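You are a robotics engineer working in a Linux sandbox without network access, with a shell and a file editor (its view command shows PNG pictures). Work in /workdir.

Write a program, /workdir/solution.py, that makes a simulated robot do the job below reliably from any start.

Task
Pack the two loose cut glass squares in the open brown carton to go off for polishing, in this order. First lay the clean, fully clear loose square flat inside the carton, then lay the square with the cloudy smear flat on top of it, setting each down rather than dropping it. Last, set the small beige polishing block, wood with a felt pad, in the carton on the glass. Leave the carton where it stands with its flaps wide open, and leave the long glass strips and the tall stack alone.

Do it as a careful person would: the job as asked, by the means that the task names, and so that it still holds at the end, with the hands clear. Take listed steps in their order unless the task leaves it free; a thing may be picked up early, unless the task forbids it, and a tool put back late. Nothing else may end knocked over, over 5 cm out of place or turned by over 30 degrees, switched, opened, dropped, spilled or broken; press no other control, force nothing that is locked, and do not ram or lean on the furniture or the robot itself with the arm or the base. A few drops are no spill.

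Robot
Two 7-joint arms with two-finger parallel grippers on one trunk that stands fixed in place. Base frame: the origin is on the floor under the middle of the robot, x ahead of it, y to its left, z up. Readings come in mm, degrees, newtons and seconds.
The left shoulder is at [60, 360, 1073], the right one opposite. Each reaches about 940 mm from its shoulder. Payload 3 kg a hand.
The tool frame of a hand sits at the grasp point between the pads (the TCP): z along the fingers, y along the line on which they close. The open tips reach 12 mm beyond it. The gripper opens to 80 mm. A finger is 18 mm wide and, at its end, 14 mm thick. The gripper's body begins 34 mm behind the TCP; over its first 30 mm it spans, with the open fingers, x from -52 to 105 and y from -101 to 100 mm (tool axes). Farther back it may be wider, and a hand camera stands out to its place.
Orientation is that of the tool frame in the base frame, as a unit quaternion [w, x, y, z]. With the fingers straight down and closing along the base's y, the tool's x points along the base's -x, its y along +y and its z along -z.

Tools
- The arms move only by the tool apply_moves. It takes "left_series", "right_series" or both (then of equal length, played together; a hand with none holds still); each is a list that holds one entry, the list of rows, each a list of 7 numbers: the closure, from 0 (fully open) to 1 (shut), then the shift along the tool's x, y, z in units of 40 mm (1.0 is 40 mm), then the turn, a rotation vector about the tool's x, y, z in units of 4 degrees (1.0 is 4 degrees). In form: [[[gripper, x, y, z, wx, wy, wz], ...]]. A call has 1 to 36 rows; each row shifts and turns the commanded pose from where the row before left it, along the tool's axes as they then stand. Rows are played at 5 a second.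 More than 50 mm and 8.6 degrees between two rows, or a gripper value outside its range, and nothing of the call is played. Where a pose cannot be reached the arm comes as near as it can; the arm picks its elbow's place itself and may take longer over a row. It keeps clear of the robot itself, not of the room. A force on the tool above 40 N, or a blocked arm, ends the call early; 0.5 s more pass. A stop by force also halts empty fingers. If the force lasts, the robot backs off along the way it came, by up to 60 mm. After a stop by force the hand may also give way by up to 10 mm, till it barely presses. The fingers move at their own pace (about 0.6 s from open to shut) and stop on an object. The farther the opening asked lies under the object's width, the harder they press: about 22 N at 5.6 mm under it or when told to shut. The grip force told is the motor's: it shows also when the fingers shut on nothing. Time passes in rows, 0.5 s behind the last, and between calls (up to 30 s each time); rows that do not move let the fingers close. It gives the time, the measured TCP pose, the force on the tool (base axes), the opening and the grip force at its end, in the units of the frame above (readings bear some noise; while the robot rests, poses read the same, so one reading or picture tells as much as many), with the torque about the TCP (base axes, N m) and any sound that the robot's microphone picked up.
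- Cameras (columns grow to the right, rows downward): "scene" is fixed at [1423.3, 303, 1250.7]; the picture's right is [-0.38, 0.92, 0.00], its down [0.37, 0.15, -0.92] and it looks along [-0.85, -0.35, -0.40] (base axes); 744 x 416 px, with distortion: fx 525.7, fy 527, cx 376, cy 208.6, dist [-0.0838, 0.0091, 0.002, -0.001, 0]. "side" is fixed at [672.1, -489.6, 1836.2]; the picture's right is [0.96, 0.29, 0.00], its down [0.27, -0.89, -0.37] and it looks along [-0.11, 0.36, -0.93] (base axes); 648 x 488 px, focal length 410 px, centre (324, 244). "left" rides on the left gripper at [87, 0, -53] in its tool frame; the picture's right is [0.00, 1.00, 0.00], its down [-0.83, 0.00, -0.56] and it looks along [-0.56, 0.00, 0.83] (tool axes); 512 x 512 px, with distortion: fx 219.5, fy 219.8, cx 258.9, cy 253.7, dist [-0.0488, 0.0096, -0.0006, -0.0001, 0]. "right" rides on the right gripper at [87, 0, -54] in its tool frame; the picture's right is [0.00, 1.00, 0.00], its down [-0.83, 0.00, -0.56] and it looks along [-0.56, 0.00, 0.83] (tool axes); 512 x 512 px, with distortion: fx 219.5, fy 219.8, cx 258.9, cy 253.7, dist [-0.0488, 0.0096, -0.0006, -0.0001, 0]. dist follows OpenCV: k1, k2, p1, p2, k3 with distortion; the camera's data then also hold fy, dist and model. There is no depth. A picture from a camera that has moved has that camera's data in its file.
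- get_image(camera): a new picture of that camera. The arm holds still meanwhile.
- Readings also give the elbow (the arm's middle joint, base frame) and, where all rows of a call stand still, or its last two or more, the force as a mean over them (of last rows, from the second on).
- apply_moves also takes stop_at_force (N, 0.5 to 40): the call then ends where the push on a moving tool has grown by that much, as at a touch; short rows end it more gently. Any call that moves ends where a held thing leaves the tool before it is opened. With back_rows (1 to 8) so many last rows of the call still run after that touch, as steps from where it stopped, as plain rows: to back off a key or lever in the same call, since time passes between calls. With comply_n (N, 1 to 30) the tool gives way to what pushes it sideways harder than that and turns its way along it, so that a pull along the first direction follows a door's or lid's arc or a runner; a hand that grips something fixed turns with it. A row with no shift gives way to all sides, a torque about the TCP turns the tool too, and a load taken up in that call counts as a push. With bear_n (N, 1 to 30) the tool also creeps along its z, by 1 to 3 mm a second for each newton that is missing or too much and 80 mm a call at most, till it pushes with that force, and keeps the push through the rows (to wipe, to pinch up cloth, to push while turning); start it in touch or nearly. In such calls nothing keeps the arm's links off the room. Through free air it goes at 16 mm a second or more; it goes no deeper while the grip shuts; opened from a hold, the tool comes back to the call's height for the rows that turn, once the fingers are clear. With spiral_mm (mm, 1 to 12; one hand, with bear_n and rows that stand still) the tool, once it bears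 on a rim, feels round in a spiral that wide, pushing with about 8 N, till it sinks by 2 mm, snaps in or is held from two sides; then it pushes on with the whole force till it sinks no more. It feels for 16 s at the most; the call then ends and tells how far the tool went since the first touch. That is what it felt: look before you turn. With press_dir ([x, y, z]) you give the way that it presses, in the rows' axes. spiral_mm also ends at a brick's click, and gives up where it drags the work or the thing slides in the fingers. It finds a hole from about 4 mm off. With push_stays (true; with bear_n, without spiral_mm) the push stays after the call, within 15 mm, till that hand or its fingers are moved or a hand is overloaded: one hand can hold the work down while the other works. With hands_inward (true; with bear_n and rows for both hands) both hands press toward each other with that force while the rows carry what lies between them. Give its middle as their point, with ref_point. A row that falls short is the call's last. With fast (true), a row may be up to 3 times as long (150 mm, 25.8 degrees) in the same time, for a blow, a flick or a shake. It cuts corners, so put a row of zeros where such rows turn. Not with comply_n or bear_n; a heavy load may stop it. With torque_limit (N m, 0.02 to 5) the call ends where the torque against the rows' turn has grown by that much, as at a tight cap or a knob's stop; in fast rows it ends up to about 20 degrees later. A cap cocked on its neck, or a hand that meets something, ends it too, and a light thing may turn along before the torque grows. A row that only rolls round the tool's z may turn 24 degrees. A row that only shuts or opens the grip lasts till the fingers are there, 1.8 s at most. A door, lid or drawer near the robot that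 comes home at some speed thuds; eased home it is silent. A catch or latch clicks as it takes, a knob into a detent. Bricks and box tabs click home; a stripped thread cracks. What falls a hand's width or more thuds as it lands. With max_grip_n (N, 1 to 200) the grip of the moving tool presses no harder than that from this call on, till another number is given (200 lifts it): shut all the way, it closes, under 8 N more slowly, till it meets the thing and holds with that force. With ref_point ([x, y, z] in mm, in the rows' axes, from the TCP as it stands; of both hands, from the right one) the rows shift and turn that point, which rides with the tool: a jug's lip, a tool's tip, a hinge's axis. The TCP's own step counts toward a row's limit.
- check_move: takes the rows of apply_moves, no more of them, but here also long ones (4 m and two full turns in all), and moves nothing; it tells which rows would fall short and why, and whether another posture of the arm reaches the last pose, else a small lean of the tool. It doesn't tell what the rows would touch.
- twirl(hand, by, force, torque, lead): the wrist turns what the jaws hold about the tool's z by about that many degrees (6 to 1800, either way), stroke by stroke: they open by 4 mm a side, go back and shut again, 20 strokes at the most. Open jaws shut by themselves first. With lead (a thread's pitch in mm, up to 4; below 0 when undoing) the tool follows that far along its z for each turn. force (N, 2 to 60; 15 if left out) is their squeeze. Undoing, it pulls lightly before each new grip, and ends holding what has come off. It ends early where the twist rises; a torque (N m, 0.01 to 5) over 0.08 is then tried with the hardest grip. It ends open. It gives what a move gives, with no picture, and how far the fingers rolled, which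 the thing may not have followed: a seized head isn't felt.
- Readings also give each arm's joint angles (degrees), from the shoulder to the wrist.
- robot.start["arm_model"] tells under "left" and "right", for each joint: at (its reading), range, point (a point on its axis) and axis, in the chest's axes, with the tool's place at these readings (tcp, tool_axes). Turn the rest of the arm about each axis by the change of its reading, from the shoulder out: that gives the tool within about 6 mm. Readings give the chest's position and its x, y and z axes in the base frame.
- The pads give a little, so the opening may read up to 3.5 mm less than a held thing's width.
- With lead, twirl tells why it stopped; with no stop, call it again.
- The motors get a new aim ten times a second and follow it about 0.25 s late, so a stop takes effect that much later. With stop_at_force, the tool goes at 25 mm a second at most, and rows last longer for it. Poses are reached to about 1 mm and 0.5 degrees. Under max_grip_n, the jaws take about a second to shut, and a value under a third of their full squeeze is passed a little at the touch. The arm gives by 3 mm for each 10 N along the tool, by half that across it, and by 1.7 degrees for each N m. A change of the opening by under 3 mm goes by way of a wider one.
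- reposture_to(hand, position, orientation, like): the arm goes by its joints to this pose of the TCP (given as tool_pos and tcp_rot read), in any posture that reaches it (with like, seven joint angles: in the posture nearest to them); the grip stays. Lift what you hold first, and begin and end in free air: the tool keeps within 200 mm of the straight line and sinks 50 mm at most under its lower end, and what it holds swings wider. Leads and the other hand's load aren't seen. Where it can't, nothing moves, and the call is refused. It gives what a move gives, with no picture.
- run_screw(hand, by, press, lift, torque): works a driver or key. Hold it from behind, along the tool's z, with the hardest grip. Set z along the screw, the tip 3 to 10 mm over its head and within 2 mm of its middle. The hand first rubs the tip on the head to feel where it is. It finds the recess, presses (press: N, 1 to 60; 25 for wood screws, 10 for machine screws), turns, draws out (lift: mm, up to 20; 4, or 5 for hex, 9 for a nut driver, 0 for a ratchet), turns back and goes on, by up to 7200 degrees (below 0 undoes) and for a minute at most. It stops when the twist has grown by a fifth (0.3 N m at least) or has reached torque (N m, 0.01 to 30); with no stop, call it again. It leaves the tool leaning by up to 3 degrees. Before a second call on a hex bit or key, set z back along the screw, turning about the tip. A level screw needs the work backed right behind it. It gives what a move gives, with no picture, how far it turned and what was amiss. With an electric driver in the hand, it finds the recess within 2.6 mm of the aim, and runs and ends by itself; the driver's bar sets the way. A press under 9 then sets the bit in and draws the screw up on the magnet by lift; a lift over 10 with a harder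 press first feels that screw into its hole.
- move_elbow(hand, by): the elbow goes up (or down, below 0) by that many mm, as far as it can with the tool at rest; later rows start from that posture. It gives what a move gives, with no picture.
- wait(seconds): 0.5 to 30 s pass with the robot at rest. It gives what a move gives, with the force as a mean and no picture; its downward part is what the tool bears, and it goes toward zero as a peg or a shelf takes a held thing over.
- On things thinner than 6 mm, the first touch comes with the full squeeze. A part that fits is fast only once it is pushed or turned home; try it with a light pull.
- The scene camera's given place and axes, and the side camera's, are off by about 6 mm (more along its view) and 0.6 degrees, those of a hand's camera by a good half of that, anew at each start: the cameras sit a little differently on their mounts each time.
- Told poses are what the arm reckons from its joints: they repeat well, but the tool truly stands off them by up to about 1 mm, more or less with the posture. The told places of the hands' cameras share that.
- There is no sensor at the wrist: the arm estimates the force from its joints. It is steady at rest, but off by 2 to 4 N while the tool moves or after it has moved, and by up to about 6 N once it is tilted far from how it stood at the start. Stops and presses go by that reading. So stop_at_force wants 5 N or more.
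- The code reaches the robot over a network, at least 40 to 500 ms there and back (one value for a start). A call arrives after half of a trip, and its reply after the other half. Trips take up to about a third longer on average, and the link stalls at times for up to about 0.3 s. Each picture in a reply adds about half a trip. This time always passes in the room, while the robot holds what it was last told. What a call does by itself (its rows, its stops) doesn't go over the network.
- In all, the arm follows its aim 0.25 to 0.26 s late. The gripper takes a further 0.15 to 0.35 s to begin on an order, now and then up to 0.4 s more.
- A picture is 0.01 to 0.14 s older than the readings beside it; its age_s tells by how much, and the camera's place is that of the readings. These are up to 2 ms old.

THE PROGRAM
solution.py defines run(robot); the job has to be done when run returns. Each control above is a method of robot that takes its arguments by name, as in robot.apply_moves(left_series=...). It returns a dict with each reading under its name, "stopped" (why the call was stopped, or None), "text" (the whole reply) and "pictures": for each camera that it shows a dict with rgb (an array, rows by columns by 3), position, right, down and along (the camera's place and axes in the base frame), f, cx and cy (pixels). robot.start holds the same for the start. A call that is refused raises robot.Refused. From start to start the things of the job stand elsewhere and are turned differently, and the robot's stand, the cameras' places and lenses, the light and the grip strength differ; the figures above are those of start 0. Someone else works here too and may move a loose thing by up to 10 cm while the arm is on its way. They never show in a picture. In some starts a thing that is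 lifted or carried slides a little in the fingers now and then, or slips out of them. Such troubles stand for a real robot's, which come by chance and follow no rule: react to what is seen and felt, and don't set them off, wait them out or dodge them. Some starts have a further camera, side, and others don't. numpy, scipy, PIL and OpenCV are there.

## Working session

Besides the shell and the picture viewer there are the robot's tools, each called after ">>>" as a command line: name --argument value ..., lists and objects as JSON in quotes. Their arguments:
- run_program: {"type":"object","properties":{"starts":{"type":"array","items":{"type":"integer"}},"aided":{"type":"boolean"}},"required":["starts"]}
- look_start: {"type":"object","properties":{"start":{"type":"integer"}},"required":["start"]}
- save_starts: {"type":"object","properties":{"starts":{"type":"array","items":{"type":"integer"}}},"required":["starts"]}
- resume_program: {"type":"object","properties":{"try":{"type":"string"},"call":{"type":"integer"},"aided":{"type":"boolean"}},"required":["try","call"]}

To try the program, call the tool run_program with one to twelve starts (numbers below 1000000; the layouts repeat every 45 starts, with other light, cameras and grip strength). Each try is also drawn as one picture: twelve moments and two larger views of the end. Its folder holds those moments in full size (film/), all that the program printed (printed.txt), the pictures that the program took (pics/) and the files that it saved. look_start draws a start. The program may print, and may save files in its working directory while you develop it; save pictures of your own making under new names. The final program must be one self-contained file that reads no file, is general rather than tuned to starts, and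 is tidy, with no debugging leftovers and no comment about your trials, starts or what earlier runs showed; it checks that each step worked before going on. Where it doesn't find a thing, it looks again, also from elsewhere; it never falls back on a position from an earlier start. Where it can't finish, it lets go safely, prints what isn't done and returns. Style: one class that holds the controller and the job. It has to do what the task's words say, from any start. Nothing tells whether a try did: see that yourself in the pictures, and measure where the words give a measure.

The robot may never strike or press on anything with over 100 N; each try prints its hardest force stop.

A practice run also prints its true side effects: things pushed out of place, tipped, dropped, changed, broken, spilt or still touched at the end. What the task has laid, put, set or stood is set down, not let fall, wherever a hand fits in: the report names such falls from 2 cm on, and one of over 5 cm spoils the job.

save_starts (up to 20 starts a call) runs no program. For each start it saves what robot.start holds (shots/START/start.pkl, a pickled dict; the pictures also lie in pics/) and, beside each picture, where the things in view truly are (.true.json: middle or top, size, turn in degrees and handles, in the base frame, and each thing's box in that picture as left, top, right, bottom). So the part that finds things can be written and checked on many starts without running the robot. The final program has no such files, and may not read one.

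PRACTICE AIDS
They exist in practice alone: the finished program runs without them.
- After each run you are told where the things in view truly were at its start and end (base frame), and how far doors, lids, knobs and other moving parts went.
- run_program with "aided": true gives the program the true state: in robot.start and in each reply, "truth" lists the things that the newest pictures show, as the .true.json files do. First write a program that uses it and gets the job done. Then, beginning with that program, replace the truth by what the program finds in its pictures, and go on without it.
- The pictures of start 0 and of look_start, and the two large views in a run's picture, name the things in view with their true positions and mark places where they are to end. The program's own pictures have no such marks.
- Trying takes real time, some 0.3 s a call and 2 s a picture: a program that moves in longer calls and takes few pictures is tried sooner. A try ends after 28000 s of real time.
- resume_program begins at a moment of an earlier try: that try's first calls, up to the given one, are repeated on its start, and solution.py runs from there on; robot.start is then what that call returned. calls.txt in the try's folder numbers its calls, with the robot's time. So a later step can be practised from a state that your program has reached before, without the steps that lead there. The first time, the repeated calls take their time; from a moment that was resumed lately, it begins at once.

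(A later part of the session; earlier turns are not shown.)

View /workdir/v/a.png

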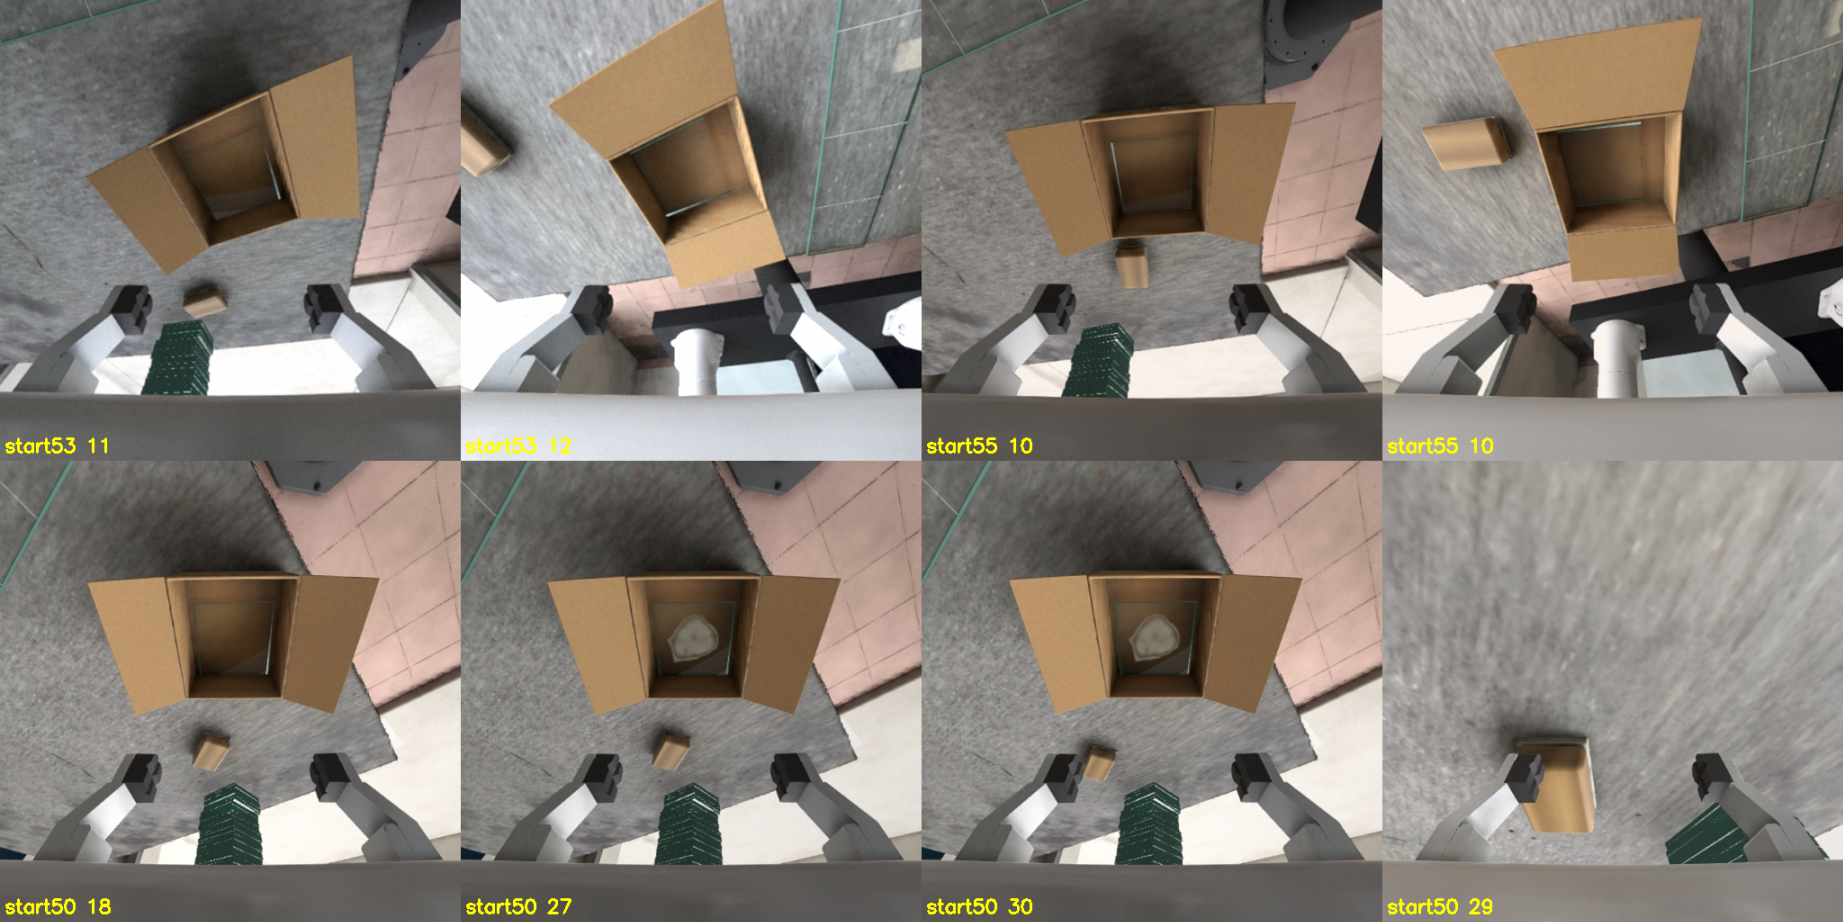

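```bash
cd /workdir && cat src/a_head.py src/b_ctl.py src/c_plan.py
```

```text
"""Packs the clear glass square, the smeared one and the polishing block into the open carton.

A square is too wide to span and too thin to pick off the table. So the right hand slides it
till it overhangs the table's edge, and the left hand pinches it there, stands it in the carton
against an end wall and lowers its upper edge on one finger. Lengths are in mm, angles in degrees.
A spot is (x, y, yaw) on the table, a pose is (position, axes), a box is (centre, axes, half sizes).
"""
from contextlib import suppress
from itertools import combinations, product

import cv2
import numpy as np
from scipy import ndimage
from scipy.optimize import least_squares
from scipy.spatial.transform import Rotation

HANDS = {'left': 1, 'right': -1}
ORDER = ('clear square', 'smeared square', 'block')
X, Y, Z = np.eye(3)
DOWN = np.diag([-1.0, 1.0, -1.0])
LEVEL = np.column_stack([Y, Z, X])      # fingers ahead, closing vertically, camera on the left

CORNERS = np.array(list(product((-1.0, 1.0), repeat=3)))
AREA = (380.0, 1120.0, -760.0, 760.0)   # what the arms can reach: x from, x to, y from, y to

SIDE, PANE = 109.0, 5.0                 # a glass square
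BLOCK = np.array([90.0, 55.0, 30.0])
CARTON = np.array([150.0, 134.0, 70.0])
STACK = np.array([112.0, 112.0, 176.0])
WALL, FLOOR, FLAP, FLAP_RISE = 5.0, 4.0, 66.5, 30.0

SPREAD = 22.0                           # the opening of fingers that slide a square
TIP = 12.0                              # the finger tips beyond the TCP
GAZE = np.array([-0.29, 0.0, 0.96])     # where a hand's camera has the freest view, in tool axes
FLANGE, WRIST, REACH = 207.0, 88.0, 714.0
ROLL_RANGE = (-201.0, 111.0)
PINCH_YAW = -10.0
PINCH_POSTURE = np.array([66.0, 30.0, 8.0, 122.0, -120.0, 79.0, 64.0])
OVERLOOKS = {'right': [(616, -197, 4, -50), (557, -300, 4, 0), (616, -453, 4, 50)],    # from the chest, and yaw
             'left': [(736, 197, 74, 50), (647, 330, 74, 0), (736, 463, 74, -50)]}


def turn(axis, degrees):
    """Rotation matrices about an axis, for one angle or an array of them."""
    vectors = np.radians(np.asarray(degrees, float))[..., None] * axis
    return Rotation.from_rotvec(vectors.reshape(-1, 3)).as_matrix().reshape(vectors.shape + (3,))


def apply(axes, vector):
    return np.einsum('...ij,...j->...i', axes, vector)


def vec(*parts):
    return np.stack(np.broadcast_arrays(*parts), -1).astype(float)


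def norm(vector):
    return np.linalg.norm(vector, axis=-1)


def wrap(degrees, period=360.0):
    return (degrees + period / 2) % period - period / 2


def heading(vector):
    return np.degrees(np.arctan2(vector[..., 1], vector[..., 0]))


def excess(value, limit):
    return np.maximum(0.0, value - limit)


def grid(area, step, height):
    return vec(np.arange(*area[:2], step)[:, None], np.arange(*area[2:], step), height)


def summit(three):
    """Where the parabola through three values peaks, from the middle one."""
    return (three[0] - three[2]) / (2 * (three[0] - 2 * three[1] + three[2]) - 1e-9)


def box(centre, size, axes=np.eye(3)):
    return np.asarray(centre, float), axes, np.asarray(size, float) / 2


def separation(first, second):
    """The widest gap between two boxes along a separating axis; below zero where they overlap."""
    (centre_a, axes_a, a), (centre_b, axes_b, b) = first, second
    R = np.swapaxes(axes_a, -1, -2) @ axes_b
    t = np.einsum('...ji,...j->...i', axes_a, centre_b - centre_a)
    A, n, m = np.abs(R), [1, 2, 0], [2, 0, 1]
    faces = np.maximum(np.abs(t) - a - A @ b, np.abs(np.einsum('...ij,...i->...j', R, t)) - b - a @ A)
    edges = (np.abs(t[..., m, None] * R[..., n, :] - t[..., n, None] * R[..., m, :])
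             - a[n, None] * A[..., m, :] - a[m, None] * A[..., n, :] - b[n] * A[..., m] - b[m] * A[..., n] - 1e-3)
    return np.maximum(faces.max(-1), (edges / np.sqrt(np.maximum(1 - R * R, 1e-8))).max((-1, -2)))


def clearance(position, axes, parts, obstacles):
    """The least gap, up to 25 mm, between obstacles and boxes that ride with an array of poses."""
    least = np.full(position.shape[:-1], 25.0)
    for offset, attitude, half in parts:
        centre, attitude = position + apply(axes, offset), axes @ attitude
        for other in obstacles:
            near = norm(excess(np.abs((centre - other[0]) @ other[1]), other[2])) - norm(half) < least
            if near.any():
                least[near] = np.minimum(least[near], separation((centre[near], attitude[near], half), other))
    return least


def probes(parts, reaches):
    """Points just inside and just outside the edges of boxes."""
    inside, outside = [], []
    for (centre, axes, half), reach, axis in product(parts, reaches, np.eye(3, dtype=bool)):
        if half[axis] > 2:
            signs = CORNERS[CORNERS[:, axis][:, 0] > 0] * ~axis
            edges = (signs + np.linspace(-0.85, 0.85, 6)[:, None, None] * axis) * half
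            inside.append(centre + (edges - signs * np.minimum(reach, half)) @ axes.T)
            outside.append(centre + (edges + signs * np.minimum(reach, half)) @ axes.T)
    return np.reshape(inside, (-1, 3)), np.reshape(outside, (-1, 3))


def carton_shape(thickness=2.0):
    """The carton's body and its two flaps, from the middle of its base."""
    parts = [box([0, 0, CARTON[2] / 2], CARTON)]
    for s in (1, -1):
        flap = turn(X, s * FLAP_RISE)
        parts.append(box([0, s * CARTON[1] / 2, CARTON[2]] + flap @ [0, s * FLAP / 2, 0], [CARTON[0], FLAP, thickness], flap))
    return parts


def square_grip(roll, lean, offset, bite):
    """The pose of a hand, in a square's frame, that pinches its near edge at an offset and bite deep."""
    axes = turn(Z, lean) @ LEVEL @ turn(Z, roll)
    return vec(-SIDE / 2, offset, 0) + np.asarray(bite)[..., None] * axes[..., 2], axes


def hand_boxes(opening):
    """Palm, camera, wrist and fingers in the tool frame."""
    parts = [box([0, 0, -40.5], [44, 194, 13]), box([0, 0, -61], [54, 202, 28]), box([0, 0, -94], [64, 202, 38]),
             box([-36, 0, -64], [32, 32, 40]), box([92, 0, -62], [36, 36, 40]), box([60, 0, -92], [70, 24, 30]),
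             box([0, 0, -190], [88, 88, 154])]
    for s in (1, -1):
        parts += [box(vec(0, s * (opening / 2 + 7), 3.5), [18, 14, 17]),
                  box(vec(0, s * (opening / 2 + 14.5), -16.8), [20, 12, 20], turn(X, 33 * s)),
                  box(vec(0, s * (opening / 2 + 18), -28), [21, 15, 12])]
    return parts


WOOD = [box([0, 0, 17.5], [89, 54, 21])]


def minimise(cost, bounds, size=40, rounds=35):
    """Differential evolution over a cost that takes one array for each parameter."""
    random = np.random.default_rng(0)
    low, high = np.array(bounds, float).T
    pool = random.uniform(low, high, (5 * size, len(low)))
    costs = cost(*pool.T)
    keep = np.argsort(costs)[:size]
    pool, costs = pool[keep], costs[keep]
    for _ in range(rounds):
        a, b = random.integers(size, size=(2, size))
        leader = np.argsort(costs)[random.integers(size // 5, size=size)]
        trial = pool + random.uniform(0.4, 0.9, (size, 1)) * (pool[leader] - pool + pool[a] - pool[b])
        trial = np.clip(np.where(random.random(pool.shape) < 0.9, trial, pool), low, high)
        trial_costs = cost(*trial.T)
        better = trial_costs < costs
        pool[better], costs[better] = trial[better], trial_costs[better]
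    return costs.min(), pool[costs.argmin()]



class Packer:
    """The controller and the job. A step that did not work raises a RuntimeError."""

    def __init__(self, robot):
        self.robot = robot
        self.readings = dict(robot.start)
        self.opening = {'left': 80.0, 'right': 80.0}
        self.chest = np.array(robot.start['chest position'])
        self.shoulder = {'left': self.chest + [60, 360, 0], 'right': self.chest + [60, -360, 0]}
        self.mount = {}
        self.balance = {'left': np.ones(3), 'right': np.ones(3)}
        self.top = self.edge = self.carton = self.block = self.stack = None
        self.squares = {}
        self.fixtures = []
        self.packed = []
        self.end = 0
        self.way_back = []

    # ------------------------------------------------------------------ moving

    def pose(self, hand):
        w, x, y, z = self.readings[hand + '_tcp_rot']
        return np.array(self.readings[hand + '_tool_pos'], float), Rotation.from_quat([x, y, z, w]).as_matrix()

    def call(self, control, **arguments):
        try:
            reply = getattr(self.robot, control)(**arguments)
        except self.robot.Refused as refusal:
            raise RuntimeError(f'{control} was refused: {refusal}')
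        self.readings.update(reply)
        return reply

    def follow(self, hand, way, step=40.0, spin=7.0, rest=0, **options):
        """Goes through (position, axes, opening) points, None meaning unchanged. Tells whether a touch ended it."""
        position, axes = self.pose(hand)
        rows, poses = [], []
        for goal, goal_axes, opening in list(way) + [(None, None, None)] * rest:
            shift = np.zeros(3) if goal is None else goal - position
            twist = np.zeros(3) if goal_axes is None else Rotation.from_matrix(axes.T @ goal_axes).as_rotvec()
            self.opening[hand] = self.opening[hand] if opening is None else float(opening)
            count = max(1, int(np.ceil(max(norm(shift) / step, np.degrees(norm(twist)) / spin))))
            for _ in range(count):
                rows.append(np.r_[1 - self.opening[hand] / 80, shift @ axes / count / 40, np.degrees(twist / count / 4)].tolist())
                position, axes = position + shift / count, axes @ Rotation.from_rotvec(twist / count).as_matrix()
                poses.append((position, axes))
        for first in range(0, len(rows), 36):
            stopped = self.call('apply_moves', **{hand + '_series': [rows[first:first + 36]]}, **options)['stopped']
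            if stopped and 'stop_at_force' in options:
                return True
            if stopped:
                raise RuntimeError(f'the {hand} arm was {stopped}')
            (position, axes), (reached, attitude) = poses[:first + 36][-1], self.pose(hand)
            if norm(reached - position) > 15 or Rotation.from_matrix(attitude.T @ axes).magnitude() > 0.1:
                raise RuntimeError(f'the {hand} hand fell short of {position.round()}')
        return False

    def move(self, hand, position=None, axes=None, opening=None, **options):
        return self.follow(hand, [(position, axes, opening)], **options)

    def shift(self, hand, by, **options):
        return self.move(hand, self.pose(hand)[0] + by, **options)

    def reposture(self, hand, position, axes, like):
        x, y, z, w = Rotation.from_matrix(axes).as_quat().tolist()
        reply = self.call('reposture_to', hand=hand, position=position.tolist(), orientation=[w, x, y, z], like=list(like))
        if reply['stopped']:
            raise RuntimeError(f'the {hand} arm was {reply["stopped"]}')

    def stretch(self, hand, position, axes):
        """How far the wrist must be from the shoulder for these poses, and the last joint's angle there."""
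        offset = np.einsum('...ji,...j->...i', axes, self.shoulder[hand] - position) * [1, HANDS[hand], 1] + FLANGE * Z
        middle = np.mean(ROLL_RANGE)
        roll = np.clip(wrap(heading(offset) - middle) + middle, *ROLL_RANGE)
        return norm(offset - WRIST * apply(turn(Z, roll), X)), roll

    def drawn_in(self, hand, position, axes, slack):
        """Positions near these that are within reach, with some slack."""
        inward = (self.shoulder[hand] - position) * [1, 1, 0]
        return position + inward * (1.1 * excess(self.stretch(hand, position, axes)[0], REACH - slack) / norm(inward))[..., None]

    def wound_yaw(self, hand, position, axes, last_joint=None):
        """A hand's yaw, counted on past a half turn as its last joint winds up."""
        last_joint = self.stretch(hand, position, axes)[1] if last_joint is None else last_joint
        yaw = HANDS[hand] * last_joint + heading(position - self.shoulder[hand])
        return yaw + wrap(heading(axes[:, 1]) - 90 - yaw)

    def swing(self, hand, position, axes, opening=None):
        """Takes a hand high over the table to a pose, turning the way that its last joint allows."""
        height = self.chest[2] if self.top is None else self.top + (250 if hand == 'left' else 140)
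        ends, way = [], []
        for point, attitude, last_joint in (*self.pose(hand), self.readings[hand + '_joint angles'][6]), (position, axes, None):
            yaw = self.wound_yaw(hand, point, attitude, last_joint)
            lean = Rotation.from_matrix(turn(Z, -yaw) @ attitude @ DOWN).as_rotvec()
            ends.append(np.r_[point[:2], max(point[2], height), yaw, lean])
        for stage in np.linspace(*ends, 2 + int(abs(ends[1][3] - ends[0][3]) / 25)):
            attitude = turn(Z, stage[3]) @ Rotation.from_rotvec(stage[4:]).as_matrix() @ DOWN
            way.append((self.drawn_in(hand, stage[:3], attitude, 30), attitude, None))
        self.follow(hand, way + [(position, axes, opening)], spin=8.4, rest=1)

    def park(self, hand):
        self.swing(hand, self.chest + [500, 330 * HANDS[hand] - 120, 20], DOWN, 80)

    # ------------------------------------------------------------------ planning

    def on_table(self, spot, size):
        return box([spot[0], spot[1], self.top + size[2] / 2], size, turn(Z, spot[2]))

    def carton_boxes(self, spot):
        """Walls and flaps."""
        base, axes = np.array([spot[0], spot[1], self.top]), turn(Z, spot[2])
        length, width, height = CARTON
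        parts = []
        for s in (1, -1):
            flap = axes @ turn(X, s * FLAP_RISE)
            parts += [box(base + axes @ [s * (length - WALL) / 2, 0, height / 2], [WALL, width, height], axes),
                      box(base + axes @ [0, s * (width - WALL) / 2, height / 2], [length, WALL, height], axes),
                      box(base + axes @ [0, s * width / 2, height] + flap @ [0, s * FLAP / 2, 0],
                          [length + 1, FLAP + 1, 6], flap)]
        return parts

    def obstacles(self, with_block=True):
        table = box([self.edge + 1000, 0, self.top - 50], [2000, 3000, 100])
        block = [self.on_table(self.block, BLOCK)] if with_block else []
        return [table] + self.carton_boxes(self.carton) + self.fixtures + block

    def laying_way(self, yaw, roll, lean, offset, bite, steep, slope, last, opening, short):
        """Hand poses and openings that bring a square into the carton and lay it down.

        The square's foot points along yaw and comes to stand against the far wall (or short of it),
        steep degrees from flat. The fingers hold its upper edge as in square_grip. They open, and the
        edge rides on the lower pad, whose pitch goes to slope, till the square is last degrees from
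        flat. The first three poses are above the carton, just inside it and standing on its floor.
        """
        lean, offset, bite, steep, slope, last, opening, short = (
< truncated lines 307-346 >
...s None else 25)
            plans.append((value, (yaw, roll, *found)))
        value, best = min(plans)
        return value, dict(zip('yaw roll lean offset bite steep slope last opening short'.split(), best))

    def pinch_pose(self, spot, plan):
        """The left hand's pose that takes the square at this spot, from the side that is nearest to the planned one."""
        yaw = PINCH_YAW - plan['lean']
        attitude = turn(Z, yaw + wrap(spot[2] - yaw, 90))
        position, axes = square_grip(plan['roll'], plan['lean'], plan['offset'], plan['bite'])
        return np.r_[spot[:2], self.top + PANE / 2] + attitude @ position, attitude @ axes

    def plan_slide(self, name, plan):
        """Spots along which to slide a square next: first, turning on the move, to before the edge, then straight over it."""
        start = self.squares[name]
        others = [self.on_table(spot, [SIDE, SIDE, PANE]) for other, spot in self.squares.items() if other != name]
        twist = wrap(PINCH_YAW - plan['lean'] - start[2], 90)
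        t = np.linspace(0, 1, 7)[:, None]

        def room_along(points, yaws):
            return clearance(vec(points[..., 0], points[..., 1], self.top + 20), turn(Z, yaws),
                             [box([0, 0, 0], [SIDE, SIDE, 140])], others + self.fixtures)

        position, axes = self.pinch_pose(start, plan)
        spare = self.edge - position[0] - TIP * axes[0, 2] - 9 * abs(axes[0, 0]) - 8
        if abs(twist) < 9 and -340 < start[1] < -105 and spare > -120:
            straight = start + t * X * (spare + 2 * np.sign(spare))
            room = room_along(straight, straight[:, 2])
            if -4 < spare < start[0] - self.edge - 8 and spare < 7:
                return None
            if room.min() > min(3, room[0] - 1):
                return straight

        def way(twist, via_x, via_y, gate_y):
            via, gate = vec(via_x, via_y)[..., None, :], vec(self.edge + 80, gate_y)[..., None, :]
            points = np.concatenate([start[:2] + t * (via - start[:2]), via + t[1:] * (gate - via)], -2)
            run = np.cumsum(norm(np.diff(points, axis=-2, prepend=points[..., :1, :])), -1)
            return points, start[2] + twist * np.minimum(1, run / (0.9 * run[..., -1:] + 1e-6)), run

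        plans = []
        for twist in (twist, twist - np.copysign(90, twist)):
            def cost(*where):
                points, yaws, run = way(twist, *where)
                room = room_along(points, yaws)
                exit_room = room_along(points[:, -1] - [62, 0], yaws[:, -1])
                inside = points[..., 0] - np.abs(turn(Z, yaws)[..., 0, :]).sum(-1) * SIDE / 2 - self.edge
                return (run[:, -1] + 30 * excess(np.minimum(20, room[:, :1] + 0.15 * run), room).max(-1)
                        + 10 * excess(np.minimum(10, inside[:, :1] + 0.7 * run), inside).max(-1) + 30 * excess(20, exit_room)
                        + 5 * excess(3 * abs(twist), run[:, -1]) + 0.5 * np.abs(where[2] + 200) + abs(twist)
                        + excess(-270, where[2]))
            value, found = minimise(cost, [(self.edge + 80, self.edge + 260), (-480, -80), (-330, -115)], rounds=25)
            plans.append((value, np.column_stack(way(twist, *found)[:2])))
        return min(plans, key=lambda entry: entry[0])[1]

    def plan_touch(self, way):
        """Hand poses in which both finger tips draw a square along a way. Tips set on edge run more smoothly than flat ones."""
        attitudes = turn(Z, 1.12 * (way[:, 2] - way[-1, 2]))
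        steps = np.diff(way, axis=0) * [1, 1, 0] + 1e-6
        obstacles = self.obstacles()

        def poses(yaw, pitch, ahead):
            axes = attitudes @ (turn(Z, yaw) @ turn(Y, pitch) @ DOWN)[..., None, :, :]
            touch = vec(way[:, 0], way[:, 1], self.top + PANE) + apply(attitudes, vec(ahead, 0, 0)[..., None, :])
            return touch - apply(axes, vec(-9 * np.sign(axes[..., 2, 0]), 0, TIP)), axes

        def cost(yaw, pitch, ahead):
            position, axes = poses(yaw, pitch, ahead)
            lengthwise = ((steps * axes[:, 1:, :, 1]).sum(-1) ** 2 / norm(steps)).sum(-1) / norm(steps).sum()
            stretch, last_joint = self.stretch('right', position, axes)
            return (5 * lengthwise + 0.03 * np.abs(yaw) + 0.4 * np.abs(pitch - 14) + 2 * excess(10, np.abs(pitch))
                    + 0.2 * (10 - ahead) + 3 * excess(self.edge + 20, way[:, 0].min() + ahead)
                    + 3 * excess(stretch.max(-1), REACH - 8) + excess(np.abs(last_joint + 45).max(-1), 140)
                    + 3 * excess(12, clearance(position, axes, hand_boxes(SPREAD)[:7], obstacles).min(-1)))
        return poses(*minimise(cost, [(-130, 190), (-30, 40), (-25, 10)], 30, 30)[1])

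    def carrying_way(self, stations, load, opening):
        """Hand poses through stations of a held thing's pose, each raised as far as it takes to stay clear.

        A station is (x, y, z, yaw, pitch); load is the thing's box in the tool frame.
        """
        offset, attitude, _ = load
        steps = [np.linspace(a, b, int(max(norm((b - a)[:3]) / 25, norm((b - a)[3:]) / 6)) + 2)[1:]
                 for a, b in zip(stations, stations[1:])]
        steps = np.concatenate(steps)
        axes = turn(Z, steps[:, 3]) @ turn(Y, steps[:, 4]) @ attitude.T
        index, rises = np.arange(len(steps)), np.arange(20)
        choices = np.repeat(axes[:, None], len(rises), 1)
        positions = self.drawn_in('left', (steps[:, :3] - axes @ offset)[:, None] + 10 * rises[:, None] * Z, choices, 4)
        room = clearance(positions, choices, hand_boxes(opening) + [load], self.obstacles(with_block=opening == PANE))
        needed = np.where(room < 18, np.minimum(rises + 1, rises[-1]), 0).max(-1)
        rise = (needed - 2 * excess(np.abs(index - index[:, None]), 1)).max(-1).astype(int)
        return [(*pose, None) for pose in zip(positions[index, rise], axes)]

    def square_carry(self, plan):
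        """Hand poses that take the pinched square from the table's edge to above the carton."""
        position, axes = self.pose('left')
        offset, attitude = square_grip(plan['roll'], plan['lean'], plan['offset'], plan['bite'])
        load = box(-offset @ attitude, [SIDE + 20, SIDE + 10, PANE], attitude.T)
        goal, goal_axes, _ = self.laying_way(**plan)
        yaw = self.stretch('left', goal[0], goal_axes[0])[1] + 90 + plan['roll'] + heading(goal[0] - self.shoulder['left'])
        yaw += wrap(plan['yaw'] - yaw)
        pitch = plan['steep'] - 12
        end = np.r_[goal[0] + goal_axes[0] @ load[0], yaw, pitch]
        lifted = np.r_[position + axes @ load[0] + 22 * Z, heading(axes @ attitude[0]), 0]
        tipped = lifted + [25, 0, 25, 0, 22]
        middle = np.r_[tipped[0] + 30, -60, self.top + 75, (2 * lifted[3] + yaw) / 3 if plan['roll'] else lifted[3], pitch]
        return [(position + rise * Z, axes, None) for rise in (0, 22)] + self.carrying_way([lifted, tipped, middle, end], load, PANE)

    def block_carry(self, plan, lift):
        """Hand poses that take the gripped block up a lift of hand poses, and on to above the carton."""
        offset, attitude = self.block_grip(*plan[:3])
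        load = box(-offset @ attitude, BLOCK + 6, attitude.T)
        goal, goal_axes, *_ = self.setting_way(*plan)
        stations = [np.r_[position + axes @ load[0], self.wound_yaw('left', position, axes), tip]
                    for position, axes, tip in ((lift[0][-1], lift[1][-1], 0), (goal[-1], goal_axes[-1], plan[6]))]
        return ([(*pose, None) for pose in zip(*lift)] + self.carrying_way(stations, load, BLOCK[1])
                + [(goal[-1], goal_axes[-1], None)])

    def block_grip(self, along, depth, pitch):
        """The hand's pose in the block's frame."""
        return vec(along, 0, BLOCK[2] / 2 - depth), turn(Y, pitch) @ DOWN

    def picking_way(self, spot, grip, end):
        """Hand poses from the grip on the block upward; end (0 or 180) tells which way round it is taken."""
        axes = turn(Z, spot[..., 2] + end)
        position = vec(spot[..., 0], spot[..., 1], self.top + BLOCK[2] / 2) + apply(axes, grip[0])
        position = position[..., None, :] + np.array([0, 30, 60, 100])[:, None] * Z
        return position, np.broadcast_to((axes @ grip[1])[..., None, :, :], position.shape + (3,))

    def picking_cost(self, spot, grip, end, margin=7):
        position, axes = self.picking_way(spot, grip, end)
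        obstacles = self.obstacles(with_block=False)[1:]
        room = clearance(position, axes, hand_boxes(78), obstacles).min(-1)
        column = clearance(vec(spot[:, 0], spot[:, 1], self.top + 80), turn(Z, spot[:, 2]),
                           [box([0, 0, 0], [BLOCK[0], BLOCK[1], 100])], obstacles)
        stretch, last_joint = self.stretch('left', position[..., :2, :], axes[..., :2, :, :])
        return (3 * excess(margin, np.minimum(room, column)) + 3 * excess(stretch.max(-1), REACH + 5 - margin)
                + 0.1 * excess(np.abs(last_joint[..., 0] + 45), 120))

    def setting_way(self, along, depth, pitch, ahead, aside, yaw, tip, rock, back_x, back_y):
        """Hand poses from the block touching the glass upward, the block's poses there, and how far it then settles."""
        carton = turn(Z, self.carton[2] + self.end)
        attitude = carton @ turn(Z, yaw) @ turn(Y, tip) @ turn(X, rock)
        height = np.abs(attitude[..., 2, :]) @ BLOCK / 2
        centre = np.r_[self.carton[:2], self.top + FLOOR + 2 * PANE] + apply(carton, vec(ahead, aside, height))
        centre = centre[..., None, :] + np.array([0, 0.3, 0.6, 1])[:, None] * vec(back_x, back_y, 80)[..., None, :]
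        attitude = np.broadcast_to(attitude[..., None, :, :], centre.shape + (3,))
        offset, axes = self.block_grip(along, depth, pitch)
        return (centre + apply(attitude, offset[..., None, :]), attitude @ axes[..., None, :, :],
                centre, attitude, height - BLOCK[2] / 2)

    def plan_setting(self, spot=None, grip=None):
        """The parameters of setting_way that leave the block least to settle. With spot, it must be pickable there."""
        obstacles = self.obstacles(with_block=False) + [self.on_table(self.carton, [140, 124, FLOOR + 2 * PANE])]

        def cost(*values):
            along, depth, pitch, ahead, aside, _, _, rock, back_x, back_y = values
            position, axes, centre, attitude, settle = self.setting_way(*values)
            room = np.minimum(clearance(position, axes, hand_boxes(BLOCK[1] + 9), obstacles),
                              clearance(centre, attitude, [box([0, 0, 0], BLOCK)], obstacles[1:-1]) - 1.5).min(-1)
            stretch, last_joint = self.stretch('left', position, axes)
            offset, grip_axes = self.block_grip(along, depth, pitch)
            palm = clearance(offset, grip_axes, hand_boxes(0)[:5], [box([0, 0, 0], BLOCK), box(-59 * Z, [600, 600, 100])])
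            total = (settle + 5 * excess(3, np.minimum(room, palm)) + 3 * excess(stretch.max(-1), REACH)
                     + 0.03 * excess(stretch.max(-1), 690) + 0.6 * excess(5, depth) + 0.03 * np.abs(pitch)
                     + 0.05 * np.abs(along) + 0.2 * np.abs(rock) + 0.03 * np.hypot(ahead - 8, aside)
                     + 0.02 * np.hypot(back_x, back_y) + 0.02 * excess(np.abs(last_joint[:, 0] + 45), 100))
            if spot is not None:
                total += np.minimum(*(self.picking_cost(np.tile(spot, (len(along), 1)), (offset, grip_axes), end)
                                      for end in (0, 180)))
            return total

        held = [(-32, 32), (1, 9), (-35, 50)] if grip is None else [(value, value) for value in grip]
        rest = [(-32, 32), (-12, 12), (-50, 20), (-40, 40)]
        return min((minimise(cost, held + [(-18, 30), (-25, 25), (yaw - 35, yaw + 35)] + rest, 50, 80)
                    for yaw in range(30, 360, 60)), key=lambda entry: entry[0])

    def plan_block_slide(self, grip):
        """Hand positions, attitude and opening with which to draw the block to where this grip can take it.

        Both finger tips press on it; where there is no room for that, one finger of the open, tilted hand does.
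        """
        obstacles = self.obstacles(with_block=False)
        centre, attitude, _ = self.on_table(self.block, BLOCK)
        t = np.linspace(0, 1, 7)[:, None]

        def way(opening, along, across, yaw, pitch, roll, via_x, via_y, end_x, end_y):
            via, end = vec(via_x, via_y, 0)[..., None, :], vec(end_x, end_y, 0)[..., None, :]
            shifts = np.concatenate([t * via, via + t[1:] * end], -2)
            axes = turn(Z, yaw) @ turn(X, roll) @ turn(Y, pitch) @ DOWN
            lowest = -np.tanh(40 * axes[..., 2, :]) * vec(9, opening / 2 + 14, TIP)
            position = centre + apply(attitude, vec(along, across, BLOCK[2] / 2)) - apply(axes, lowest)
            return position[..., None, :] + shifts, axes, shifts

        def cost(opening, along, across, yaw, pitch, roll, *legs):
            position, axes, shifts = way(opening, along, across, yaw, pitch, roll, *legs)
            position = np.concatenate([position, position[:, :1] + 50 * Z], 1)
            axes = np.broadcast_to(axes[:, None], position.shape + (3,))
            room = clearance(position, axes, hand_boxes(opening[0]), obstacles)
            lane = clearance(centre + shifts, np.broadcast_to(attitude, shifts.shape + (3,)),
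                             [box([0, 0, 0], BLOCK)], obstacles[1:])
            stretch, last_joint = self.stretch('left', position, axes)
            picking = np.minimum(*(self.picking_cost(self.block + shifts[:, -1], grip, end, 18) for end in (0, 180)))
            return (0.3 * picking + 3 * excess(6, room.min(-1)) + 0.3 * excess(20, room).mean(-1)
                    + 3 * excess(np.minimum(20, lane[:, :1] + 0.2 * norm(shifts)), lane).max(-1)
                    + 3 * excess(stretch.max(-1), REACH) + excess(self.edge + 80, centre[0] + shifts[..., 0]).max(-1)
                    + 0.02 * (np.hypot(*legs[:2]) + np.hypot(*legs[2:])) + 0.05 * np.hypot(pitch, roll)
                    + 0.1 * np.hypot(along, across) + opening / 20 + 0.02 * excess(np.abs(last_joint[:, 0] + 45), 80))

        touches, plans = [], []
        for opening, rolls, across in ((10, (0, 0), (0, 0)), (80, (4, 35), (-14, 14)), (80, (-35, -4), (-14, 14))):
            for yaw in (0, 90, 180, 270):
                bounds = np.array([(opening,) * 2, (-33, 33), across, (yaw - 50, yaw + 50), (-45, 50), rolls])
                touches.append((*minimise(cost, [*bounds] + [(0, 0)] * 4, 30, 30), bounds))
        for _, found, bounds in sorted(touches, key=lambda entry: entry[0])[:4]:
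            near = np.clip(found[:6, None] + [-8, 8], bounds[:, :1], bounds[:, 1:])
            plans.append(minimise(cost, [*near] + [(-200, 60), (-180, 180)] * 2, 50, 60))
        value, found = min(plans, key=lambda entry: entry[0])
        position, axes, _ = way(*found)
        return position[::6], axes, found[0]
```

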